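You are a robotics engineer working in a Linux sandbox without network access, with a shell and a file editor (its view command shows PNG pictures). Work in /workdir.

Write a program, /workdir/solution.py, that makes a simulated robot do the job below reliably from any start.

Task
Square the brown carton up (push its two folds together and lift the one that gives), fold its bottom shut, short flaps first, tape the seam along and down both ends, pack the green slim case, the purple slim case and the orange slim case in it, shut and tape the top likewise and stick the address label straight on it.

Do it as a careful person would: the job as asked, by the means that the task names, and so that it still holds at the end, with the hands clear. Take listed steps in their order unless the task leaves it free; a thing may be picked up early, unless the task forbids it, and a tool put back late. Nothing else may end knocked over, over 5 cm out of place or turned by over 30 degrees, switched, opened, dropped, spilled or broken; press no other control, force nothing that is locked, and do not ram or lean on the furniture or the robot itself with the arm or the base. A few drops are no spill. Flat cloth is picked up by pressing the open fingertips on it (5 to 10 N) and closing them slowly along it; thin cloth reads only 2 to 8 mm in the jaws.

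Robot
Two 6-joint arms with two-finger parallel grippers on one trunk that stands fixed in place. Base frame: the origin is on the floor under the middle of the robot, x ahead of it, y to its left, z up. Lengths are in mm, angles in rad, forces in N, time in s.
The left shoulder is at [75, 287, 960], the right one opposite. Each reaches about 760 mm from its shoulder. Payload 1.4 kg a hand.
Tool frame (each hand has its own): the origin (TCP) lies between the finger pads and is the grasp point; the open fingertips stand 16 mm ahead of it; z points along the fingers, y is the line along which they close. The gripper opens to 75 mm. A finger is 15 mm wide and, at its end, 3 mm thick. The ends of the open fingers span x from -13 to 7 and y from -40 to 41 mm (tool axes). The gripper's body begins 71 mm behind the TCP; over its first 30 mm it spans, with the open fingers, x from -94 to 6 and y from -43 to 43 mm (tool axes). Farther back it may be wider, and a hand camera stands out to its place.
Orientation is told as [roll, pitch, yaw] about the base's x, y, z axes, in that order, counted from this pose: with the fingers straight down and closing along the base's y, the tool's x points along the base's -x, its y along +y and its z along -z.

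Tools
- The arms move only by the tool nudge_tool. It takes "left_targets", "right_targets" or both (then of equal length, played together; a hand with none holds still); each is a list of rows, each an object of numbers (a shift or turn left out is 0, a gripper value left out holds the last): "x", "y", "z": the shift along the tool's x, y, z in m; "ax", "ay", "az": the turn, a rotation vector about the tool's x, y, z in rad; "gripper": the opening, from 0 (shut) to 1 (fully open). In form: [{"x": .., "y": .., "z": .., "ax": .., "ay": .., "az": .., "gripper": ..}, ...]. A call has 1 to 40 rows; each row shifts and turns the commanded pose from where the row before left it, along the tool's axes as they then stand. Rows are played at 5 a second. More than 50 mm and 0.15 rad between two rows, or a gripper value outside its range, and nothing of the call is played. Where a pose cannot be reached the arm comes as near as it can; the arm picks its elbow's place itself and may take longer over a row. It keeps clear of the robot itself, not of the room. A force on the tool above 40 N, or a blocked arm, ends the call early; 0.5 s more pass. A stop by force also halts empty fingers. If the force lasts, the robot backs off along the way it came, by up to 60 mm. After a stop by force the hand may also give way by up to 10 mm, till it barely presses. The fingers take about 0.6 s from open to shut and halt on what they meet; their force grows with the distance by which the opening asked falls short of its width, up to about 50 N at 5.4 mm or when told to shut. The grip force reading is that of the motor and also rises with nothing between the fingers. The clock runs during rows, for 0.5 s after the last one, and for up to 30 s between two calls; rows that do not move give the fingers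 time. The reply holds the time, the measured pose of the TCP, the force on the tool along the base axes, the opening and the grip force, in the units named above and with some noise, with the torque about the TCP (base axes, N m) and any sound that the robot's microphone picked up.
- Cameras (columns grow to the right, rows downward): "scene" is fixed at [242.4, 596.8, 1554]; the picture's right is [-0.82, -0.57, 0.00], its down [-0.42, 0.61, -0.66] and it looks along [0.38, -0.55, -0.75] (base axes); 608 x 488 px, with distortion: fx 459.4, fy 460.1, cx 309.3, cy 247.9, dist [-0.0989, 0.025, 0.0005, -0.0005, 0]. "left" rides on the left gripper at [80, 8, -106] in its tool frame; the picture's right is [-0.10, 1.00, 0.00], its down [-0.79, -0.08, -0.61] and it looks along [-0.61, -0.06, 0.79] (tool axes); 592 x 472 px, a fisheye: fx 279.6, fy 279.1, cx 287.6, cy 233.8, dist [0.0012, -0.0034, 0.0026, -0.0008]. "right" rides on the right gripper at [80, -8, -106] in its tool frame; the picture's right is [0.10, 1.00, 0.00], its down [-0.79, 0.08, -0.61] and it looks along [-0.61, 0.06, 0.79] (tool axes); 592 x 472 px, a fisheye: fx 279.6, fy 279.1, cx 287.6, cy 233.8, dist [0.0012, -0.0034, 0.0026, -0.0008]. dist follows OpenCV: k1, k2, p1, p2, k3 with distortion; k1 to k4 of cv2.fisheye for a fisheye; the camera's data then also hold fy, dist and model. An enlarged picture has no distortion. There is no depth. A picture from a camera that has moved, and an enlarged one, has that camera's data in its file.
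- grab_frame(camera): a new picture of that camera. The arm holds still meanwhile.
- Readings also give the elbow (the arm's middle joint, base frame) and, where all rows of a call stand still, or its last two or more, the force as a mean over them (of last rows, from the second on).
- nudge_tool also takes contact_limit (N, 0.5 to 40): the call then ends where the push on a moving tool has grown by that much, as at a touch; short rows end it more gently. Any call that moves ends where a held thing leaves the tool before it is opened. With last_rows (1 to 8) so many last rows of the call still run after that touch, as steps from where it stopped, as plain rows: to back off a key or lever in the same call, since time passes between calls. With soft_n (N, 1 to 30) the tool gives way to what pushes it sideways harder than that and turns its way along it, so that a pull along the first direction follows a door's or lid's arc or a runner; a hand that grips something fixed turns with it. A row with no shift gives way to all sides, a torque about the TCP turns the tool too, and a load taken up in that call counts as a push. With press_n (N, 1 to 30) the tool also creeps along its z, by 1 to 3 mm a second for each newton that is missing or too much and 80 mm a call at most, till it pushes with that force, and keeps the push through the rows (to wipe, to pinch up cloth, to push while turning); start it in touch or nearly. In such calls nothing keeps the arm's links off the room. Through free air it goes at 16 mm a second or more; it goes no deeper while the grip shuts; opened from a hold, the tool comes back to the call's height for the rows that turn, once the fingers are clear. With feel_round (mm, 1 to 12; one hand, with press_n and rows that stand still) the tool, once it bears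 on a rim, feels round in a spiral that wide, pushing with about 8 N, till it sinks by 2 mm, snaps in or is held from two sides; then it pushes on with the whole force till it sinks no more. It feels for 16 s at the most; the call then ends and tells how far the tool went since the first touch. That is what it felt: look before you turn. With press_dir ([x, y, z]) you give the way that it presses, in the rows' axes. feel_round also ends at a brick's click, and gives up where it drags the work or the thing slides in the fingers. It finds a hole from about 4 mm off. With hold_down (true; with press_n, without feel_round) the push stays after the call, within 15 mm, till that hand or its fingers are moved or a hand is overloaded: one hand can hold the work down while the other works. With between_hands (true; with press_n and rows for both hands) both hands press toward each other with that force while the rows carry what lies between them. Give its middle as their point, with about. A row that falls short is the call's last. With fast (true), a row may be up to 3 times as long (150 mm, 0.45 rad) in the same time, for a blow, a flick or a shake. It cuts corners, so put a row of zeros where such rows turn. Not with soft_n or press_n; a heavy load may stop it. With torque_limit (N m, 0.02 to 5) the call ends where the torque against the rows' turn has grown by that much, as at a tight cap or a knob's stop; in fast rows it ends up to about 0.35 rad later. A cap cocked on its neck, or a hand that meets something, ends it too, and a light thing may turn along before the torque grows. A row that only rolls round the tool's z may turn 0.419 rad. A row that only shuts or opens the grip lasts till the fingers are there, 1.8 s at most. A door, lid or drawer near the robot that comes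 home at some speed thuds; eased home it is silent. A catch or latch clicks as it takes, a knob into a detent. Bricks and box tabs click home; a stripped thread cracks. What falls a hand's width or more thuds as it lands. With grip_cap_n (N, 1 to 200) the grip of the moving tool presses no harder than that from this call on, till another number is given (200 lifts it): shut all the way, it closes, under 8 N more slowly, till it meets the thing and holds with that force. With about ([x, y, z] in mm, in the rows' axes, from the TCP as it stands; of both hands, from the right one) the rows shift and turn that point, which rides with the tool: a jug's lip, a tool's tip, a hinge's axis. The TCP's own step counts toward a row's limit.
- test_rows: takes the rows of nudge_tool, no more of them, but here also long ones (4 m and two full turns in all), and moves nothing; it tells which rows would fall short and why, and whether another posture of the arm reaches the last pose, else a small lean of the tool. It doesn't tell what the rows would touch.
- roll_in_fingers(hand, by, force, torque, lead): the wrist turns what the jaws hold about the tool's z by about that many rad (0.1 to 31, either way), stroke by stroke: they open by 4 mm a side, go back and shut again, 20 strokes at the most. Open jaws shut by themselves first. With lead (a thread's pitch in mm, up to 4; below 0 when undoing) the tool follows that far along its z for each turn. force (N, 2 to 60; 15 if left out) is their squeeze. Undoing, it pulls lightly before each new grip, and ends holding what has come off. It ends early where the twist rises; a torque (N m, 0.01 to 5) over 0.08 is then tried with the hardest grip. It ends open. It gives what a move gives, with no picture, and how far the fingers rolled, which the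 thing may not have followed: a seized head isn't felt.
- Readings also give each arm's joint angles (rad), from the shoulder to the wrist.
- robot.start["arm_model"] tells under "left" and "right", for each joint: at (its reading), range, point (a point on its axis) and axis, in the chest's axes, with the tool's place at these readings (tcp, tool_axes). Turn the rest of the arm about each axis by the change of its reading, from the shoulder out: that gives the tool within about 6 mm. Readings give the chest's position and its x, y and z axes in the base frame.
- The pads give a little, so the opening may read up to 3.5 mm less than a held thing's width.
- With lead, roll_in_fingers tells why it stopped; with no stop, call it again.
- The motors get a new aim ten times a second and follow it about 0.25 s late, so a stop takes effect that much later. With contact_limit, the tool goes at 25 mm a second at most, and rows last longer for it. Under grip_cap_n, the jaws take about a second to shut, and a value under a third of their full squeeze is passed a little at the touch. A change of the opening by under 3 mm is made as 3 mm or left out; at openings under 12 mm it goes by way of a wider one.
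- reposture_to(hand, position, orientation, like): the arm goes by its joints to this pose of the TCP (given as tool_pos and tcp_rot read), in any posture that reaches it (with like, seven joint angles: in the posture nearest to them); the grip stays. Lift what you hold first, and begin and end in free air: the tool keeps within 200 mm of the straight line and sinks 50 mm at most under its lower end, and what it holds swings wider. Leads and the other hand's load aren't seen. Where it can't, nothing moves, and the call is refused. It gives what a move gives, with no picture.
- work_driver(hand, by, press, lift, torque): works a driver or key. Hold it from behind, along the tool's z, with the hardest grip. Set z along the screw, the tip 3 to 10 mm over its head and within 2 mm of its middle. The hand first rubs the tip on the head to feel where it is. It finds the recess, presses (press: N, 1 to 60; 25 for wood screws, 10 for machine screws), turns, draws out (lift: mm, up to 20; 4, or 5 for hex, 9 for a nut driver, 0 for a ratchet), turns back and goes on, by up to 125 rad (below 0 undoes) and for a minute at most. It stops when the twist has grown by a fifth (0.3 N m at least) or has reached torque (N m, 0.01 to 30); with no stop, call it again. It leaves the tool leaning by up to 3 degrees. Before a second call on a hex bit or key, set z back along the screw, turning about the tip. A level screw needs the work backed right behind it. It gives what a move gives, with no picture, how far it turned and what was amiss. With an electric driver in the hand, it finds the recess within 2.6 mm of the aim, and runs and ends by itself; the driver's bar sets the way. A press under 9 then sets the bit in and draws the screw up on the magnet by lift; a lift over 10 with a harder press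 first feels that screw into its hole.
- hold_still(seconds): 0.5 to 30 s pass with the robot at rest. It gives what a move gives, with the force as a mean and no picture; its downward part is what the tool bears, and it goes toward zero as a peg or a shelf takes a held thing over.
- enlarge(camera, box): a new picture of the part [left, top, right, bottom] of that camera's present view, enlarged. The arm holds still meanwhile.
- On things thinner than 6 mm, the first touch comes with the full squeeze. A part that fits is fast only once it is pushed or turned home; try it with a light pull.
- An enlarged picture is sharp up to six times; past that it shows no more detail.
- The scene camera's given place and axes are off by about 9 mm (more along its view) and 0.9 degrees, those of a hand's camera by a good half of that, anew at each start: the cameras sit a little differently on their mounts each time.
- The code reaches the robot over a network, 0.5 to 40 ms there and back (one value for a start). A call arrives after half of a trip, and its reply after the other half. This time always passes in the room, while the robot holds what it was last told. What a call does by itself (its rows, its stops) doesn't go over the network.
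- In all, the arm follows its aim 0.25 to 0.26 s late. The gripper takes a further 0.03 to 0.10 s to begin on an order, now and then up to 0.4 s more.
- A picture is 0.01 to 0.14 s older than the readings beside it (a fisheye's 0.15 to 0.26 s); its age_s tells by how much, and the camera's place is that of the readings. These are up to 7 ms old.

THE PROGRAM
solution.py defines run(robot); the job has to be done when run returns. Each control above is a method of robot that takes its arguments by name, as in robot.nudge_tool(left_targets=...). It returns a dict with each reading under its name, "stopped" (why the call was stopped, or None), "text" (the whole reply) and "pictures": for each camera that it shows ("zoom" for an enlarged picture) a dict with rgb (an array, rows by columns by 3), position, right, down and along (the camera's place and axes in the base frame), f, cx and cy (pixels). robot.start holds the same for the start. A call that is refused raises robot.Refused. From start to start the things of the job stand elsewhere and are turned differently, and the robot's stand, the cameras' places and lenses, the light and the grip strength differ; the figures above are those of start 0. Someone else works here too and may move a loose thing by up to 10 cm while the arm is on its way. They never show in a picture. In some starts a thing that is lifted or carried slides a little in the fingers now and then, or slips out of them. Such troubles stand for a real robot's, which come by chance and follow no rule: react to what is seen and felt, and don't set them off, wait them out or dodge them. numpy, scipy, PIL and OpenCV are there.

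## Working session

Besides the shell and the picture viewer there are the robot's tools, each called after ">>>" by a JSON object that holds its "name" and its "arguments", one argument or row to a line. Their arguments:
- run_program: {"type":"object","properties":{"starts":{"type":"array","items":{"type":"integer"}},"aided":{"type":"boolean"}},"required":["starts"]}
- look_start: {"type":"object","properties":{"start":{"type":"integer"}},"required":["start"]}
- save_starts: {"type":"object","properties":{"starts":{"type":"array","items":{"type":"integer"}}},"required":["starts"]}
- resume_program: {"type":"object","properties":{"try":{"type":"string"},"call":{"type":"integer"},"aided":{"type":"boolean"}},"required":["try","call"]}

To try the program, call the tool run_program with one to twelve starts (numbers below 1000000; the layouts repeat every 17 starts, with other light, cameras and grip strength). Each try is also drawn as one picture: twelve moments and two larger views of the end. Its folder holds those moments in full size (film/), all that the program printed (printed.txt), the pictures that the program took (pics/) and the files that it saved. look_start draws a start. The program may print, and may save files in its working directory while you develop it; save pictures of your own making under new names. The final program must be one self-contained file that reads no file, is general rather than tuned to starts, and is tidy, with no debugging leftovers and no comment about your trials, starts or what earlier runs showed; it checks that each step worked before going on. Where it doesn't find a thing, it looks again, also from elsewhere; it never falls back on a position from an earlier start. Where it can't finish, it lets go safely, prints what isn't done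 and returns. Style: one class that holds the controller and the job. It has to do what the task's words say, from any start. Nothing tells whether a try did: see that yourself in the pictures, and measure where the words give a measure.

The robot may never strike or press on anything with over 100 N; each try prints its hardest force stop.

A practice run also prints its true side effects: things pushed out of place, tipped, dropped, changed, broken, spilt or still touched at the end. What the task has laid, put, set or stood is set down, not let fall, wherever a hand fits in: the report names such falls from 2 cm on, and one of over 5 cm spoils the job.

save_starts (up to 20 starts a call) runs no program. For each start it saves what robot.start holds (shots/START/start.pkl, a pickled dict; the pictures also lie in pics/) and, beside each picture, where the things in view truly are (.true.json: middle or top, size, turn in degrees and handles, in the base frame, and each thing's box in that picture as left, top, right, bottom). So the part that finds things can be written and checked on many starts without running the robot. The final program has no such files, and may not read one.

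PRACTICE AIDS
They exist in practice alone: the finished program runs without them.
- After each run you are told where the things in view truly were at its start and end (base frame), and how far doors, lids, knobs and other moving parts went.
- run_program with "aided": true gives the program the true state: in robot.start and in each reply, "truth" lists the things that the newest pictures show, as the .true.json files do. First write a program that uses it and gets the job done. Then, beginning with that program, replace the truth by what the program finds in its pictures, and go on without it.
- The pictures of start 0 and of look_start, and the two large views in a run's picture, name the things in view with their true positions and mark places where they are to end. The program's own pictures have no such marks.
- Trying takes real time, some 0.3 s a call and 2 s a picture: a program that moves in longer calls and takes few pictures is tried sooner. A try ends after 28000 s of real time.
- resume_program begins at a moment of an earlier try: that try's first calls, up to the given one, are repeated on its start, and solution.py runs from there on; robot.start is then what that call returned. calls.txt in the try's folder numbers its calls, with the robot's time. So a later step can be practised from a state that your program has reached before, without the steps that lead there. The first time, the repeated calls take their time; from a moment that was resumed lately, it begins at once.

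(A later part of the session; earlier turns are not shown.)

>>> {"name": "run_program", "arguments": {
  "starts": [0,2,5,7,13,10,1,3],
  "aided": true
}}

```text
start 0: the program ran to its end; ended at 301 s after 182 calls; force stops 0; side effects: parcel right is still touched; parcel right bottom is still touched; parcel front bottom is still touched; picture: runs/100_start0/film.png
truly, at the start (base frame, mm): brown carton middle [535.0, 235.0, 742.0], turned -90.0 degrees; green slim case middle [399.0, -202.0, 759.0], turned -61.0 degrees; brown carton inside top [490.0, 235.0, 828.0], turned -90.0 degrees; purple slim case middle [501.0, -175.0, 759.0], turned -90.0 degrees; orange slim case middle [604.0, -195.0, 759.0], turned 71.0 degrees; address label middle [705.0, -180.0, 815.0], turned -90.0 degrees; brown carton back bottom flap middle [441.0, 65.0, 752.0], turned to 0.0 degrees (shut 90.0, open 0.0); brown carton right bottom flap middle [445.0, 40.0, 745.0], turned to -0.0 degrees (shut 90.0, open 0.0); brown carton front bottom flap middle [441.0, 235.0, 742.0], turned to 0.0 degrees (shut 90.0, open 0.0); brown carton left bottom flap middle [445.0, 260.0, 749.0], turned to 0.0 degrees (shut 90.0, open 0.0); brown carton back wall middle [535.0, 65.0, 752.0], turned to 178.0 degrees (shut 90.0, open 0.0); brown carton left wall middle [535.0, 260.0, 749.0], turned to 2.0 degrees (shut 90.0, open 0.0); brown carton back top flap middle [629.0, 65.0, 752.0], turned to 0.0 degrees (shut 90.0, open 0.0)
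truly, at the end (base frame, mm): brown carton middle [277.0, 369.0, 888.0], turned 173.0 degrees; green slim case middle [399.0, -202.0, 759.0], turned -61.0 degrees; brown carton inside top [244.0, 281.0, 915.0], turned 173.0 degrees; purple slim case middle [501.0, -175.0, 759.0], turned -90.0 degrees; orange slim case middle [604.0, -195.0, 759.0], turned 71.0 degrees; address label middle [705.0, -180.0, 815.0], turned -90.0 degrees; brown carton front bottom flap middle [219.0, 367.0, 961.0], turned to -1.5 degrees (shut 90.0, open 0.0); brown carton left bottom flap middle [313.0, 269.0, 1027.0], turned to -1.2 degrees (shut 90.0, open 0.0); brown carton left wall middle [368.0, 271.0, 957.0], turned to 97.7 degrees (shut 90.0, open 0.0); brown carton back bottom flap middle [227.0, 192.0, 961.0], turned to -1.3 degrees (shut 90.0, open 0.0); brown carton right bottom flap middle [139.0, 290.0, 889.0], turned to 1.4 degrees (shut 90.0, open 0.0); brown carton back wall middle [285.0, 195.0, 887.0], turned to 82.3 degrees (shut 90.0, open 0.0); brown carton left top flap middle [424.0, 274.0, 886.0], turned to 0.0 degrees (shut 90.0, open 0.0); brown carton front top flap middle [336.0, 372.0, 814.0], turned to -0.3 degrees (shut 90.0, open 0.0); brown carton right wall middle [194.0, 293.0, 818.0], turned to 97.7 degrees (shut 90.0, open 0.0); brown carton back top flap middle [344.0, 199.0, 814.0], turned to 1.3 degrees (shut 90.0, open 0.0)
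truly, parts that move: brown carton back bottom flap turns from 90 (shut) to 0 (open) degrees: 0 at the start, -2.6 to 0 on the way, -1.3 at the end; brown carton right bottom flap turns from 90 (shut) to 0 (open) degrees: -0 at the start, -0 to 1.4 on the way, 1.4 at the end; brown carton front bottom flap turns from 90 (shut) to 0 (open) degrees: 0 at the start, -3.8 to 0.4 on the way, -1.5 at the end; brown carton left bottom flap turns from 90 (shut) to 0 (open) degrees: 0 at the start, -1.2 to 0.2 on the way, -1.2 at the end; brown carton back wall turns from 90 (shut) to 0 (open) degrees: 178 at the start, 45 to 178 on the way, 82.3 at the end; brown carton left wall turns from 90 (shut) to 0 (open) degrees: 2 at the start, 2 to 135 on the way, 97.7 at the end; brown carton back top flap turns from 90 (shut) to 0 (open) degrees: 0 at the start, 0 to 2.4 on the way, 1.3 at the end; brown carton left top flap turns from 90 (shut) to 0 (open) degrees: 0 at the start, 0 to 0 on the way, 0 at the end
Trouble: an arm could not reach its place.
Trouble: the carton is not as it should be.
Trouble: the carton is not as it should be.
Trouble: the carton is not as it should be.
Not done: squaring the carton up, shutting and taping the bottom, turning the carton over, packing the cases, shutting and taping the top, sticking the label on.

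start 2: the program ran to its end; ended at 254 s after 148 calls; force stops 0; side effects: none; picture: runs/100_start2/film.png
truly, at the start (base frame, mm): brown carton middle [356.0, 221.0, 742.0], turned -66.0 degrees; green slim case middle [278.0, -229.0, 759.0], turned -87.0 degrees; brown carton inside top [316.0, 202.0, 828.0], turned -66.0 degrees; purple slim case middle [351.0, -175.0, 759.0], turned -90.0 degrees; orange slim case middle [428.0, -169.0, 759.0], turned 81.0 degrees; address label middle [542.0, -159.0, 815.0], turned -107.0 degrees; brown carton back bottom flap middle [340.0, 27.0, 752.0], turned to 0.0 degrees (shut 90.0, open 0.0); brown carton back wall middle [426.0, 66.0, 752.0], turned to 178.0 degrees (shut 90.0, open 0.0); brown carton front bottom flap middle [271.0, 182.0, 742.0], turned to 0.0 degrees (shut 90.0, open 0.0); brown carton left bottom flap middle [264.0, 206.0, 749.0], turned to 0.0 degrees (shut 90.0, open 0.0); brown carton left wall middle [346.0, 243.0, 749.0], turned to 2.0 degrees (shut 90.0, open 0.0); brown carton back top flap middle [512.0, 104.0, 752.0], turned to 0.0 degrees (shut 90.0, open 0.0); brown carton front top flap middle [442.0, 259.0, 742.0], turned to 0.0 degrees (shut 90.0, open 0.0); brown carton left top flap middle [428.0, 280.0, 749.0], turned to 0.0 degrees (shut 90.0, open 0.0); label feeder middle [566.0, -167.0, 777.0], turned -107.0 degrees; leaflet middle [690.0, 188.0, 873.0], turned -84.0 degrees
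truly, at the end (base frame, mm): brown carton middle [425.0, 190.0, 853.0], turned 88.0 degrees; green slim case middle [278.0, -229.0, 759.0], turned -87.0 degrees; purple slim case middle [351.0, -175.0, 759.0], turned -90.0 degrees; orange slim case middle [428.0, -169.0, 759.0], turned 81.0 degrees; address label middle [542.0, -159.0, 815.0], turned -107.0 degrees; brown carton front bottom flap middle [331.0, 193.0, 853.0], turned to 0.1 degrees (shut 90.0, open 0.0); brown carton left bottom flap middle [332.0, 95.0, 964.0], turned to 0.1 degrees (shut 90.0, open 0.0); brown carton back bottom flap middle [326.0, 19.0, 853.0], turned to -0.0 degrees (shut 90.0, open 0.0); brown carton back wall middle [420.0, 17.0, 853.0], turned to 84.3 degrees (shut 90.0, open 0.0); brown carton left wall middle [422.0, 92.0, 964.0], turned to 95.7 degrees (shut 90.0, open 0.0); red tape gun middle [437.0, 497.0, 769.0], turned -3.0 degrees; brown carton right bottom flap middle [333.0, 117.0, 742.0], turned to 0.0 degrees (shut 90.0, open 0.0); brown carton front top flap middle [518.0, 188.0, 853.0], turned to 0.0 degrees (shut 90.0, open 0.0); brown carton back top flap middle [514.0, 14.0, 853.0], turned to -0.0 degrees (shut 90.0, open 0.0); label feeder middle [566.0, -167.0, 777.0], turned -107.0 degrees; brown carton left top flap middle [512.0, 90.0, 964.0], turned to 0.0 degrees (shut 90.0, open 0.0)
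truly, parts that move: brown carton back bottom flap turns from 90 (shut) to 0 (open) degrees: 0 at the start, 0 to 0 on the way, -0 at the end; brown carton back wall turns from 90 (shut) to 0 (open) degrees: 178 at the start, 45 to 178 on the way, 84.3 at the end; brown carton front bottom flap turns from 90 (shut) to 0 (open) degrees: 0 at the start, 0 to 0.1 on the way, 0.1 at the end; brown carton left bottom flap turns from 90 (shut) to 0 (open) degrees: 0 at the start, 0 to 0.1 on the way, 0.1 at the end; brown carton left wall turns from 90 (shut) to 0 (open) degrees: 2 at the start, 2 to 135 on the way, 95.7 at the end; brown carton back top flap turns from 90 (shut) to 0 (open) degrees: 0 at the start, 0 to 0 on the way, -0 at the end; brown carton front top flap turns from 90 (shut) to 0 (open) degrees: 0 at the start, 0 to 0 on the way, 0 at the end; brown carton left top flap turns from 90 (shut) to 0 (open) degrees: 0 at the start, 0 to 0 on the way, 0 at the end
Trouble: an arm could not reach its place.
Trouble: an arm could not reach its place.
Trouble: an arm could not reach its place.
Trouble: an arm could not reach its place.
Not done: squaring the carton up, shutting and taping the bottom, turning the carton over, packing the cases, shutting and taping the top, sticking the label on.

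start 5: the program ran to its end; ended at 1733 s after 1223 calls; force stops 0; side effects: none; picture: runs/100_start5/film.png
truly, at the start (base frame, mm): brown carton middle [489.0, 241.0, 742.0], turned -98.0 degrees; green slim case middle [329.0, -151.0, 759.0], turned -91.0 degrees; brown carton inside top [445.0, 247.0, 828.0], turned -98.0 degrees; purple slim case middle [409.0, -195.0, 759.0], turned -92.0 degrees; orange slim case middle [487.0, -153.0, 759.0], turned -88.0 degrees; address label middle [595.0, -196.0, 815.0], turned -56.0 degrees; brown carton back bottom flap middle [373.0, 85.0, 752.0], turned to 0.0 degrees (shut 90.0, open 0.0); brown carton front bottom flap middle [396.0, 254.0, 742.0], turned to 0.0 degrees (shut 90.0, open 0.0); brown carton left bottom flap middle [403.0, 278.0, 749.0], turned to 0.0 degrees (shut 90.0, open 0.0); brown carton back wall middle [466.0, 73.0, 752.0], turned to 178.0 degrees (shut 90.0, open 0.0); brown carton left wall middle [492.0, 266.0, 749.0], turned to 2.0 degrees (shut 90.0, open 0.0); brown carton back top flap middle [559.0, 61.0, 752.0], turned to 0.0 degrees (shut 90.0, open 0.0); brown carton front top flap middle [582.0, 229.0, 742.0], turned to 0.0 degrees (shut 90.0, open 0.0); brown carton left top flap middle [581.0, 255.0, 749.0], turned to 0.0 degrees (shut 90.0, open 0.0); label feeder middle [616.0, -181.0, 777.0], turned -56.0 degrees
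truly, at the end (base frame, mm): brown carton middle [359.0, 140.0, 792.0], turned 23.0 degrees; address label middle [374.0, 101.0, 845.0], turned -66.0 degrees; brown carton front top flap middle [376.0, 100.0, 843.0], turned to 90.1 degrees (shut 90.0, open 0.0); brown carton left top flap middle [331.0, 33.0, 839.0], turned to 89.8 degrees (shut 90.0, open 0.0); brown carton left wall middle [291.0, 16.0, 792.0], turned to 89.6 degrees (shut 90.0, open 0.0); brown carton back top flap middle [411.0, 20.0, 843.0], turned to 90.0 degrees (shut 90.0, open 0.0); brown carton back wall middle [428.0, -20.0, 792.0], turned to 90.4 degrees (shut 90.0, open 0.0); brown carton right top flap middle [457.0, 87.0, 839.0], turned to 89.8 degrees (shut 90.0, open 0.0); red tape gun middle [485.0, 512.0, 769.0], turned 19.0 degrees; brown carton front bottom flap middle [376.0, 100.0, 742.0], turned to 90.0 degrees (shut 90.0, open 0.0); brown carton right wall middle [497.0, 104.0, 792.0], turned to 89.6 degrees (shut 90.0, open 0.0); label feeder middle [616.0, -181.0, 777.0], turned -56.0 degrees
truly, parts that move: brown carton back bottom flap turns from 90 (shut) to 0 (open) degrees: 0 at the start, -3 to 90.3 on the way, 90 at the end; brown carton front bottom flap turns from 90 (shut) to 0 (open) degrees: 0 at the start, -2.2 to 90.3 on the way, 90 at the end; brown carton left bottom flap turns from 90 (shut) to 0 (open) degrees: 0 at the start, -0.6 to 115.7 on the way, 89.7 at the end; brown carton back wall turns from 90 (shut) to 0 (open) degrees: 178 at the start, 48.4 to 178 on the way, 90.4 at the end; brown carton left wall turns from 90 (shut) to 0 (open) degrees: 2 at the start, 2 to 131.6 on the way, 89.6 at the end; brown carton back top flap turns from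 90 (shut) to 0 (open) degrees: 0 at the start, -1.6 to 90.3 on the way, 90 at the end; brown carton front top flap turns from 90 (shut) to 0 (open) degrees: 0 at the start, -2.7 to 90.3 on the way, 90.1 at the end; brown carton left top flap turns from 90 (shut) to 0 (open) degrees: 0 at the start, -1.2 to 121.4 on the way, 89.8 at the end
Trouble: an arm could not reach its place.
Trouble in letting go: an arm could not reach its place.
Trouble in letting go: an arm could not reach its place.
Trouble: the hand did not get down round the handle of the tape gun.
Trouble in letting go: an arm could not reach its place.
Trouble: the orange case does not lie on the floor of the carton.
Trouble: the carton is not as it should be.
Trouble: the carton is not as it should be.
Trouble: the carton is not as it should be.
Trouble: the carton is not as it should be.
Not done: sticking the label on.

start 7: the program ran to its end; ended at 722 s after 489 calls; force stops 0; side effects: none; picture: runs/100_start7/film.png
truly, at the start (base frame, mm): brown carton middle [429.0, 213.0, 742.0], turned -95.0 degrees; green slim case middle [267.0, -225.0, 759.0], turned -90.0 degrees; brown carton inside top [385.0, 217.0, 828.0], turned -95.0 degrees; purple slim case middle [351.0, -225.0, 759.0], turned -90.0 degrees; orange slim case middle [435.0, -225.0, 759.0], turned -90.0 degrees; address label middle [555.0, -230.0, 815.0], turned -90.0 degrees; brown carton left bottom flap middle [342.0, 247.0, 749.0], turned to 0.0 degrees (shut 90.0, open 0.0); brown carton front bottom flap middle [336.0, 222.0, 742.0], turned to 0.0 degrees (shut 90.0, open 0.0); brown carton left wall middle [432.0, 238.0, 749.0], turned to 2.0 degrees (shut 90.0, open 0.0); brown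 carton back bottom flap middle [320.0, 53.0, 752.0], turned to 0.0 degrees (shut 90.0, open 0.0); brown carton back wall middle [413.0, 44.0, 752.0], turned to 178.0 degrees (shut 90.0, open 0.0); brown carton right bottom flap middle [322.0, 28.0, 745.0], turned to -0.0 degrees (shut 90.0, open 0.0); brown carton right wall middle [411.0, 19.0, 745.0], turned to 2.0 degrees (shut 90.0, open 0.0); brown carton left top flap middle [521.0, 230.0, 749.0], turned to 0.0 degrees (shut 90.0, open 0.0); brown carton front top flap middle [523.0, 204.0, 742.0], turned to 0.0 degrees (shut 90.0, open 0.0); brown carton back top flap middle [507.0, 35.0, 752.0], turned to 0.0 degrees (shut 90.0, open 0.0)
truly, at the end (base frame, mm): brown carton middle [364.0, 149.0, 876.0], turned -158.0 degrees; green slim case middle [267.0, -225.0, 759.0], turned -90.0 degrees; purple slim case middle [351.0, -225.0, 759.0], turned -90.0 degrees; orange slim case middle [435.0, -225.0, 759.0], turned -90.0 degrees; address label middle [555.0, -230.0, 815.0], turned -90.0 degrees; brown carton front bottom flap middle [377.0, 117.0, 953.0], turned to 52.8 degrees (shut 90.0, open 0.0); red tape gun middle [406.0, 405.0, 769.0], turned 109.0 degrees; brown carton back bottom flap middle [416.0, 18.0, 956.0], turned to 48.6 degrees (shut 90.0, open 0.0); brown carton right wall middle [293.0, 26.0, 876.0], turned to 89.4 degrees (shut 90.0, open 0.0); brown carton right bottom flap middle [333.0, 42.0, 925.0], turned to 87.6 degrees (shut 90.0, open 0.0); brown carton back wall middle [429.0, -12.0, 876.0], turned to 90.6 degrees (shut 90.0, open 0.0); brown carton front top flap middle [364.0, 148.0, 783.0], turned to 1.8 degrees (shut 90.0, open 0.0); brown carton left bottom flap middle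 [460.0, 95.0, 925.0], turned to 87.9 degrees (shut 90.0, open 0.0); brown carton right top flap middle [294.0, 26.0, 787.0], turned to 1.2 degrees (shut 90.0, open 0.0); brown carton left wall middle [500.0, 111.0, 876.0], turned to 89.4 degrees (shut 90.0, open 0.0); brown carton back top flap middle [428.0, -11.0, 783.0], turned to 1.8 degrees (shut 90.0, open 0.0)
truly, parts that move: brown carton left bottom flap turns from 90 (shut) to 0 (open) degrees: 0 at the start, -0.4 to 115 on the way, 87.9 at the end; brown carton front bottom flap turns from 90 (shut) to 0 (open) degrees: 0 at the start, -1.9 to 90.3 on the way, 52.8 at the end; brown carton left wall turns from 90 (shut) to 0 (open) degrees: 2 at the start, 2 to 135 on the way, 89.4 at the end; brown carton back bottom flap turns from 90 (shut) to 0 (open) degrees: 0 at the start, -4.3 to 90.3 on the way, 48.6 at the end; brown carton back wall turns from 90 (shut) to 0 (open) degrees: 178 at the start, 45 to 178 on the way, 90.6 at the end; brown carton right bottom flap turns from 90 (shut) to 0 (open) degrees: -0 at the start, -0.4 to 122 on the way, 87.6 at the end; brown carton right wall turns from 90 (shut) to 0 (open) degrees: 2 at the start, 2 to 135 on the way, 89.4 at the end; brown carton left top flap turns from 90 (shut) to 0 (open) degrees: 0 at the start, 0 to 0 on the way, 0 at the end
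Trouble: an arm could not reach its place.
Trouble in letting go: an arm could not reach its place.
Trouble: the hand did not get down round the handle of the tape gun.
Trouble: the hand did not get down round the handle of the tape gun.
Trouble: the hand did not get down round the handle of the tape gun.
Trouble: the hand did not get down round the handle of the tape gun.
Trouble: the hand did not get down round the handle of the tape gun.
Trouble: the hand did not get down round the handle of the tape gun.
Trouble: the hand did not get down round the handle of the tape gun.
Not done: shutting and taping the bottom, turning the carton over, packing the cases, shutting and taping the top, sticking the label on, putting the tape gun back.

start 13: the program ran to its end; ended at 1411 s after 977 calls; force stops 0; side effects: none; picture: runs/100_start13/film.png
truly, at the start (base frame, mm): brown carton middle [527.0, 230.0, 742.0], turned -101.0 degrees; green slim case middle [343.0, -290.0, 759.0], turned 97.0 degrees; brown carton inside top [483.0, 239.0, 828.0], turned -101.0 degrees; purple slim case middle [433.0, -161.0, 759.0], turned -79.0 degrees; orange slim case middle [541.0, -141.0, 759.0], turned -85.0 degrees; address label middle [626.0, -148.0, 815.0], turned -90.0 degrees; brown carton back bottom flap middle [401.0, 82.0, 752.0], turned to 0.0 degrees (shut 90.0, open 0.0); brown carton right bottom flap middle [400.0, 57.0, 745.0], turned to -0.0 degrees (shut 90.0, open 0.0); brown carton front bottom flap middle [435.0, 249.0, 742.0], turned to 0.0 degrees (shut 90.0, open 0.0); brown carton left bottom flap middle [443.0, 272.0, 749.0], turned to 0.0 degrees (shut 90.0, open 0.0); brown carton back wall middle [493.0, 63.0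, 752.0], turned to 178.0 degrees (shut 90.0, open 0.0); brown carton right wall middle [488.0, 39.0, 745.0], turned to 2.0 degrees (shut 90.0, open 0.0); brown carton left wall middle [531.0, 255.0, 749.0], turned to 2.0 degrees (shut 90.0, open 0.0); brown carton back top flap middle [585.0, 45.0, 752.0], turned to 0.0 degrees (shut 90.0, open 0.0); brown carton front top flap middle [618.0, 212.0, 742.0], turned to 0.0 degrees (shut 90.0, open 0.0); brown carton left top flap middle [620.0, 237.0, 749.0], turned to 0.0 degrees (shut 90.0, open 0.0)
truly, at the end (base frame, mm): brown carton middle [384.0, 157.0, 792.0], turned -1.0 degrees; green slim case middle [355.0, 13.0, 775.0], turned -1.0 degrees; purple slim case middle [415.0, 129.0, 766.0], turned 179.0 degrees; orange slim case middle [408.0, 64.0, 773.0], turned 178.0 degrees; address label middle [626.0, -148.0, 815.0], turned -90.0 degrees; brown carton front top flap middle [384.0, 157.0, 886.0], turned to -0.9 degrees (shut 90.0, open 0.0); brown carton back top flap middle [382.0, -17.0, 886.0], turned to -0.3 degrees (shut 90.0, open 0.0); brown carton left top flap middle [271.0, 71.0, 882.0], turned to -1.2 degrees (shut 90.0, open 0.0); brown carton left wall middle [272.0, 71.0, 792.0], turned to 89.8 degrees (shut 90.0, open 0.0); brown carton back wall middle [383.0, -17.0, 792.0], turned to 90.2 degrees (shut 90.0, open 0.0); brown carton left bottom flap middle [315.0, 71.0, 745.0], turned to 89.7 degrees (shut 90.0, open 0.0); brown carton right top flap middle [496.0, 69.0, 882.0], turned to -1.3 degrees (shut 90.0, open 0.0); brown carton right wall middle [495.0, 68.0, 792.0], turned to 89.8 degrees (shut 90.0, open 0.0)
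truly, parts that move: brown carton back bottom flap turns from 90 (shut) to 0 (open) degrees: 0 at the start, -3.1 to 90.3 on the way, 90 at the end; brown carton right bottom flap turns from 90 (shut) to 0 (open) degrees: -0 at the start, -0.3 to 120.6 on the way, 89.7 at the end; brown carton front bottom flap turns from 90 (shut) to 0 (open) degrees: 0 at the start, -1.6 to 90.3 on the way, 90 at the end; brown carton left bottom flap turns from 90 (shut) to 0 (open) degrees: 0 at the start, -0.8 to 115.2 on the way, 89.7 at the end; brown carton back wall turns from 90 (shut) to 0 (open) degrees: 178 at the start, 45.2 to 178 on the way, 90.2 at the end; brown carton right wall turns from 90 (shut) to 0 (open) degrees: 2 at the start, 2 to 134.8 on the way, 89.8 at the end; brown carton left wall turns from 90 (shut) to 0 (open) degrees: 2 at the start, 2 to 134.8 on the way, 89.8 at the end; brown carton back top flap turns from 90 (shut) to 0 (open) degrees: 0 at the start, -0.9 to 7.6 on the way, -0.3 at the end
Trouble: the hand did not get down round the handle of the tape gun.
Trouble: the roller lost the carton.
Trouble: the arms were stopped: stopped in row 7 (right hand): the held thing left the tool; the commanded pose is now the measured one.
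Trouble: the hand missed the green case.
Trouble: the purple case did not reach the floor.
Trouble: the cases did not all go in.
Not done: packing the cases, shutting and taping the top, sticking the label on.

start 10: the program ran to its end; ended at 1911 s after 1360 calls; force stops 0; side effects: none; picture: runs/100_start10/film.png
truly, at the start (base frame, mm): green slim case middle [377.0, -252.0, 759.0], turned 94.0 degrees; brown carton inside top [463.0, 184.0, 828.0], turned -113.0 degrees; purple slim case middle [458.0, -203.0, 759.0], turned -85.0 degrees; orange slim case middle [538.0, -222.0, 759.0], turned -88.0 degrees; address label middle [625.0, -260.0, 815.0], turned -83.0 degrees; brown carton back bottom flap middle [352.0, 47.0, 752.0], turned to 0.0 degrees (shut 90.0, open 0.0); brown carton right wall middle [429.0, -13.0, 745.0], turned to 2.0 degrees (shut 90.0, open 0.0); brown carton right bottom flap middle [346.0, 22.0, 745.0], turned to -0.0 degrees (shut 90.0, open 0.0); brown carton back wall middle [439.0, 11.0, 752.0], turned to 178.0 degrees (shut 90.0, open 0.0); brown carton right top flap middle [512.0, -47.0, 745.0], turned to -0.0 degrees (shut 90.0, open 0.0); brown carton back top flap middle [525.0, -26.0, 752.0], turned to 0.0 degrees (shut 90.0, open 0.0); brown carton front bottom flap middle [418.0, 203.0, 742.0], turned to 0.0 degrees (shut 90.0, open 0.0); brown carton left bottom flap middle [431.0, 225.0, 749.0], turned to 0.0 degrees (shut 90.0, open 0.0); label feeder middle [651.0, -257.0, 777.0], turned -83.0 degrees; brown carton left wall middle [514.0, 190.0, 749.0], turned to 2.0 degrees (shut 90.0, open 0.0); brown carton front top flap middle [591.0, 131.0, 742.0], turned to 0.0 degrees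 (shut 90.0, open 0.0)
truly, at the end (base frame, mm): brown carton middle [345.0, 147.0, 792.0], turned 27.0 degrees; address label middle [359.0, 115.0, 845.0], turned -63.0 degrees; brown carton front top flap middle [364.0, 108.0, 843.0], turned to 90.1 degrees (shut 90.0, open 0.0); brown carton left top flap middle [322.0, 37.0, 839.0], turned to 89.8 degrees (shut 90.0, open 0.0); brown carton left wall middle [283.0, 18.0, 792.0], turned to 90.7 degrees (shut 90.0, open 0.0); brown carton back top flap middle [402.0, 29.0, 843.0], turned to 89.4 degrees (shut 90.0, open 0.0); brown carton back wall middle [421.0, -9.0, 792.0], turned to 89.3 degrees (shut 90.0, open 0.0); brown carton right top flap middle [444.0, 100.0, 839.0], turned to 89.8 degrees (shut 90.0, open 0.0); brown carton right wall middle [483.0, 119.0, 792.0], turned to 90.7 degrees (shut 90.0, open 0.0)
truly, parts that move: brown carton back bottom flap turns from 90 (shut) to 0 (open) degrees: 0 at the start, -3.2 to 90.3 on the way, 90 at the end; brown carton right wall turns from 90 (shut) to 0 (open) degrees: 2 at the start, 2 to 135 on the way, 90.7 at the end; brown carton right bottom flap turns from 90 (shut) to 0 (open) degrees: -0 at the start, -0 to 121.5 on the way, 89.7 at the end; brown carton back wall turns from 90 (shut) to 0 (open) degrees: 178 at the start, 45 to 178 on the way, 89.3 at the end; brown carton right top flap turns from 90 (shut) to 0 (open) degrees: -0 at the start, -3.2 to 116.1 on the way, 89.8 at the end; brown carton back top flap turns from 90 (shut) to 0 (open) degrees: 0 at the start, -2.3 to 90.3 on the way, 89.4 at the end; brown carton front bottom flap turns from 90 (shut) to 0 (open) degrees: 0 at the start, -2.9 to 90.3 on the way, 90 at the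 end; brown carton left bottom flap turns from 90 (shut) to 0 (open) degrees: 0 at the start, -1 to 116.2 on the way, 89.7 at the end
Trouble: an arm could not reach its place.
Trouble in letting go: an arm could not reach its place.
Trouble in letting go: an arm could not reach its place.
Trouble in letting go: an arm could not reach its place.
Trouble: the tape gun was not found.
Trouble in letting go: an arm could not reach its place.
Trouble: the roller lost the carton.
Trouble: the arms were stopped: stopped in row 5 (right hand): the held thing left the tool; the commanded pose is now the measured one.
Trouble: the green case was not found.
Trouble: the carton is not as it should be.
Trouble: the carton is not as it should be.
Trouble: the carton is not as it should be.
Trouble: the carton is not as it should be.
Not done: sticking the label on.

start 1: the program ran to its end; ended at 335 s after 231 calls; force stops 0; side effects: none; picture: runs/100_start1/film.png
truly, at the start (base frame, mm): brown carton middle [450.0, 197.0, 742.0], turned -86.0 degrees; green slim case middle [240.0, -240.0, 759.0], turned -87.0 degrees; brown carton inside top [405.0, 193.0, 828.0], turned -86.0 degrees; purple slim case middle [324.0, -247.0, 759.0], turned -86.0 degrees; orange slim case middle [419.0, -191.0, 759.0], turned -74.0 degrees; address label middle [542.0, -197.0, 815.0], turned -119.0 degrees; brown carton front bottom flap middle [356.0, 190.0, 742.0], turned to 0.0 degrees (shut 90.0, open 0.0); brown carton left bottom flap middle [358.0, 215.0, 749.0], turned to 0.0 degrees (shut 90.0, open 0.0); brown carton back bottom flap middle [369.0, 20.0, 752.0], turned to 0.0 degrees (shut 90.0, open 0.0); brown carton right bottom flap middle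 [375.0, -4.0, 745.0], turned to -0.0 degrees (shut 90.0, open 0.0); brown carton left wall middle [448.0, 222.0, 749.0], turned to 2.0 degrees (shut 90.0, open 0.0); brown carton back wall middle [462.0, 27.0, 752.0], turned to 178.0 degrees (shut 90.0, open 0.0); label feeder middle [565.0, -210.0, 777.0], turned -119.0 degrees; brown carton left top flap middle [537.0, 229.0, 749.0], turned to 0.0 degrees (shut 90.0, open 0.0); brown carton front top flap middle [543.0, 204.0, 742.0], turned to 0.0 degrees (shut 90.0, open 0.0); brown carton back top flap middle [556.0, 34.0, 752.0], turned to 0.0 degrees (shut 90.0, open 0.0)
truly, at the end (base frame, mm): brown carton middle [455.0, 184.0, 742.0], turned -92.0 degrees; green slim case middle [240.0, -240.0, 759.0], turned -87.0 degrees; brown carton inside top [410.0, 186.0, 828.0], turned -92.0 degrees; purple slim case middle [324.0, -247.0, 759.0], turned -86.0 degrees; orange slim case middle [419.0, -191.0, 759.0], turned -74.0 degrees; address label middle [543.0, -197.0, 815.0], turned -119.0 degrees; brown carton left bottom flap middle [366.0, 213.0, 749.0], turned to 0.0 degrees (shut 90.0, open 0.0); brown carton front bottom flap middle [361.0, 188.0, 742.0], turned to 0.0 degrees (shut 90.0, open 0.0); brown carton left wall middle [456.0, 209.0, 749.0], turned to 2.0 degrees (shut 90.0, open 0.0); red tape gun middle [507.0, 442.0, 769.0], turned 18.0 degrees; brown carton right bottom flap middle [357.0, -7.0, 745.0], turned to -0.1 degrees (shut 90.0, open 0.0); label feeder middle [565.0, -210.0, 777.0], turned -119.0 degrees; brown carton back bottom flap middle [355.0, 18.0, 751.0], turned to 0.4 degrees (shut 90.0, open 0.0); brown carton right wall middle [447.0, -11.0, 745.0], turned to 2.0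 degrees (shut 90.0, open 0.0); brown carton left top flap middle [546.0, 206.0, 749.0], turned to 0.0 degrees (shut 90.0, open 0.0); brown carton back wall middle [448.0, 15.0, 752.0], turned to 178.0 degrees (shut 90.0, open 0.0)
truly, parts that move: brown carton front bottom flap turns from 90 (shut) to 0 (open) degrees: 0 at the start, 0 to 0 on the way, 0 at the end; brown carton left bottom flap turns from 90 (shut) to 0 (open) degrees: 0 at the start, 0 to 0 on the way, 0 at the end; brown carton back bottom flap turns from 90 (shut) to 0 (open) degrees: 0 at the start, 0 to 0.4 on the way, 0.4 at the end; brown carton right bottom flap turns from 90 (shut) to 0 (open) degrees: -0 at the start, -0.1 to -0 on the way, -0.1 at the end; brown carton left wall turns from 90 (shut) to 0 (open) degrees: 2 at the start, 2 to 2 on the way, 2 at the end; brown carton back wall turns from 90 (shut) to 0 (open) degrees: 178 at the start, 178 to 178 on the way, 178 at the end; brown carton left top flap turns from 90 (shut) to 0 (open) degrees: 0 at the start, 0 to 0 on the way, 0 at the end; brown carton front top flap turns from 90 (shut) to 0 (open) degrees: 0 at the start, 0 to 0 on the way, -0 at the end
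Trouble: the fingertips missed the folds.
Trouble: the fingertips missed the folds.
Trouble: the fingertips missed the folds.
Trouble: the fingertips missed the folds.
Not done: squaring the carton up, shutting and taping the bottom, turning the carton over, packing the cases, shutting and taping the top, sticking the label on.

start 3: the program ran to its end; ended at 963 s after 687 calls; force stops 0; side effects: none; picture: runs/100_start3/film.png
truly, at the start (base frame, mm): brown carton middle [466.0, 136.0, 742.0], turned -83.0 degrees; green slim case middle [365.0, -257.0, 759.0], turned -88.0 degrees; brown carton inside top [422.0, 130.0, 828.0], turned -83.0 degrees; purple slim case middle [467.0, -264.0, 759.0], turned -88.0 degrees; orange slim case middle [626.0, -216.0, 759.0], turned 99.0 degrees; address label middle [720.0, -280.0, 815.0], turned -88.0 degrees; brown carton back bottom flap middle [393.0, -44.0, 752.0], turned to 0.0 degrees (shut 90.0, open 0.0); brown carton left bottom flap middle [374.0, 150.0, 749.0], turned to 0.0 degrees (shut 90.0, open 0.0); brown carton front bottom flap middle [373.0, 124.0, 742.0], turned to 0.0 degrees (shut 90.0, open 0.0); brown carton back wall middle [487.0, -33.0, 752.0], turned to 178.0 degrees (shut 90.0, open 0.0); brown carton left wall middle [463.0, 161.0, 749.0], turned to 2.0 degrees (shut 90.0, open 0.0); brown carton back top flap middle [580.0, -22.0, 752.0], turned to 0.0 degrees (shut 90.0, open 0.0); brown carton left top flap middle [552.0, 172.0, 749.0], turned to 0.0 degrees (shut 90.0, open 0.0); brown carton front top flap middle [559.0, 147.0, 742.0], turned to 0.0 degrees (shut 90.0, open 0.0)
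truly, at the end (base frame, mm): brown carton middle [385.0, 149.0, 876.0], turned -153.0 degrees; green slim case middle [365.0, -257.0, 759.0], turned -88.0 degrees; brown carton inside top [424.0, 71.0, 921.0], turned -153.0 degrees; purple slim case middle [467.0, -264.0, 759.0], turned -88.0 degrees; orange slim case middle [626.0, -216.0, 759.0], turned 99.0 degrees; address label middle [720.0, -280.0, 815.0], turned -88.0 degrees; brown carton right wall middle [325.0, 21.0, 876.0], turned to 90.2 degrees (shut 90.0, open 0.0); brown carton front bottom flap middle [405.0, 110.0, 927.0], turned to 90.2 degrees (shut 90.0, open 0.0); brown carton right bottom flap middle [363.0, 41.0, 923.0], turned to 90.0 degrees (shut 90.0, open 0.0); brown carton front top flap middle [386.0, 148.0, 783.0], turned to 1.4 degrees (shut 90.0, open 0.0); brown carton back wall middle [464.0, -6.0, 876.0], turned to 89.8 degrees (shut 90.0, open 0.0); brown carton back bottom flap middle [445.0, 32.0, 927.0], turned to 90.2 degrees (shut 90.0, open 0.0); brown carton right top flap middle [326.0, 22.0, 787.0], turned to 1.1 degrees (shut 90.0, open 0.0); brown carton left bottom flap middle [486.0, 102.0, 923.0], turned to 90.0 degrees (shut 90.0, open 0.0); red tape gun middle [509.0, 382.0, 769.0], turned 14.0 degrees; brown carton back top flap middle [464.0, -6.0, 783.0], turned to 0.7 degrees (shut 90.0, open 0.0)
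truly, parts that move: brown carton back bottom flap turns from 90 (shut) to 0 (open) degrees: 0 at the start, -2.6 to 90.3 on the way, 90.2 at the end; brown carton left bottom flap turns from 90 (shut) to 0 (open) degrees: 0 at the start, -0.7 to 113 on the way, 90 at the end; brown carton front bottom flap turns from 90 (shut) to 0 (open) degrees: 0 at the start, -1.4 to 90.3 on the way, 90.2 at the end; brown carton back wall turns from 90 (shut) to 0 (open) degrees: 178 at the start, 45 to 178 on the way, 89.8 at the end; brown carton left wall turns from 90 (shut) to 0 (open) degrees: 2 at the start, 2 to 135 on the way, 90.2 at the end; brown carton back top flap turns from 90 (shut) to 0 (open) degrees: 0 at the start, -1 to 10 on the way, 0.7 at the end; brown carton left top flap turns from 90 (shut) to 0 (open) degrees: 0 at the start, 0 to 0 on the way, 0 at the end; brown carton front top flap turns from 90 (shut) to 0 (open) degrees: 0 at the start, -2.6 to 3.5 on the way, 1.4 at the end
Trouble: the tape gun slipped in the fingers.
Trouble: the tape gun slipped in the fingers.
Trouble: the roller lost the carton.
Trouble: the tape gun slipped in the fingers.
Not done: shutting and taping the bottom, turning the carton over, packing the cases, shutting and taping the top, sticking the label on.
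```

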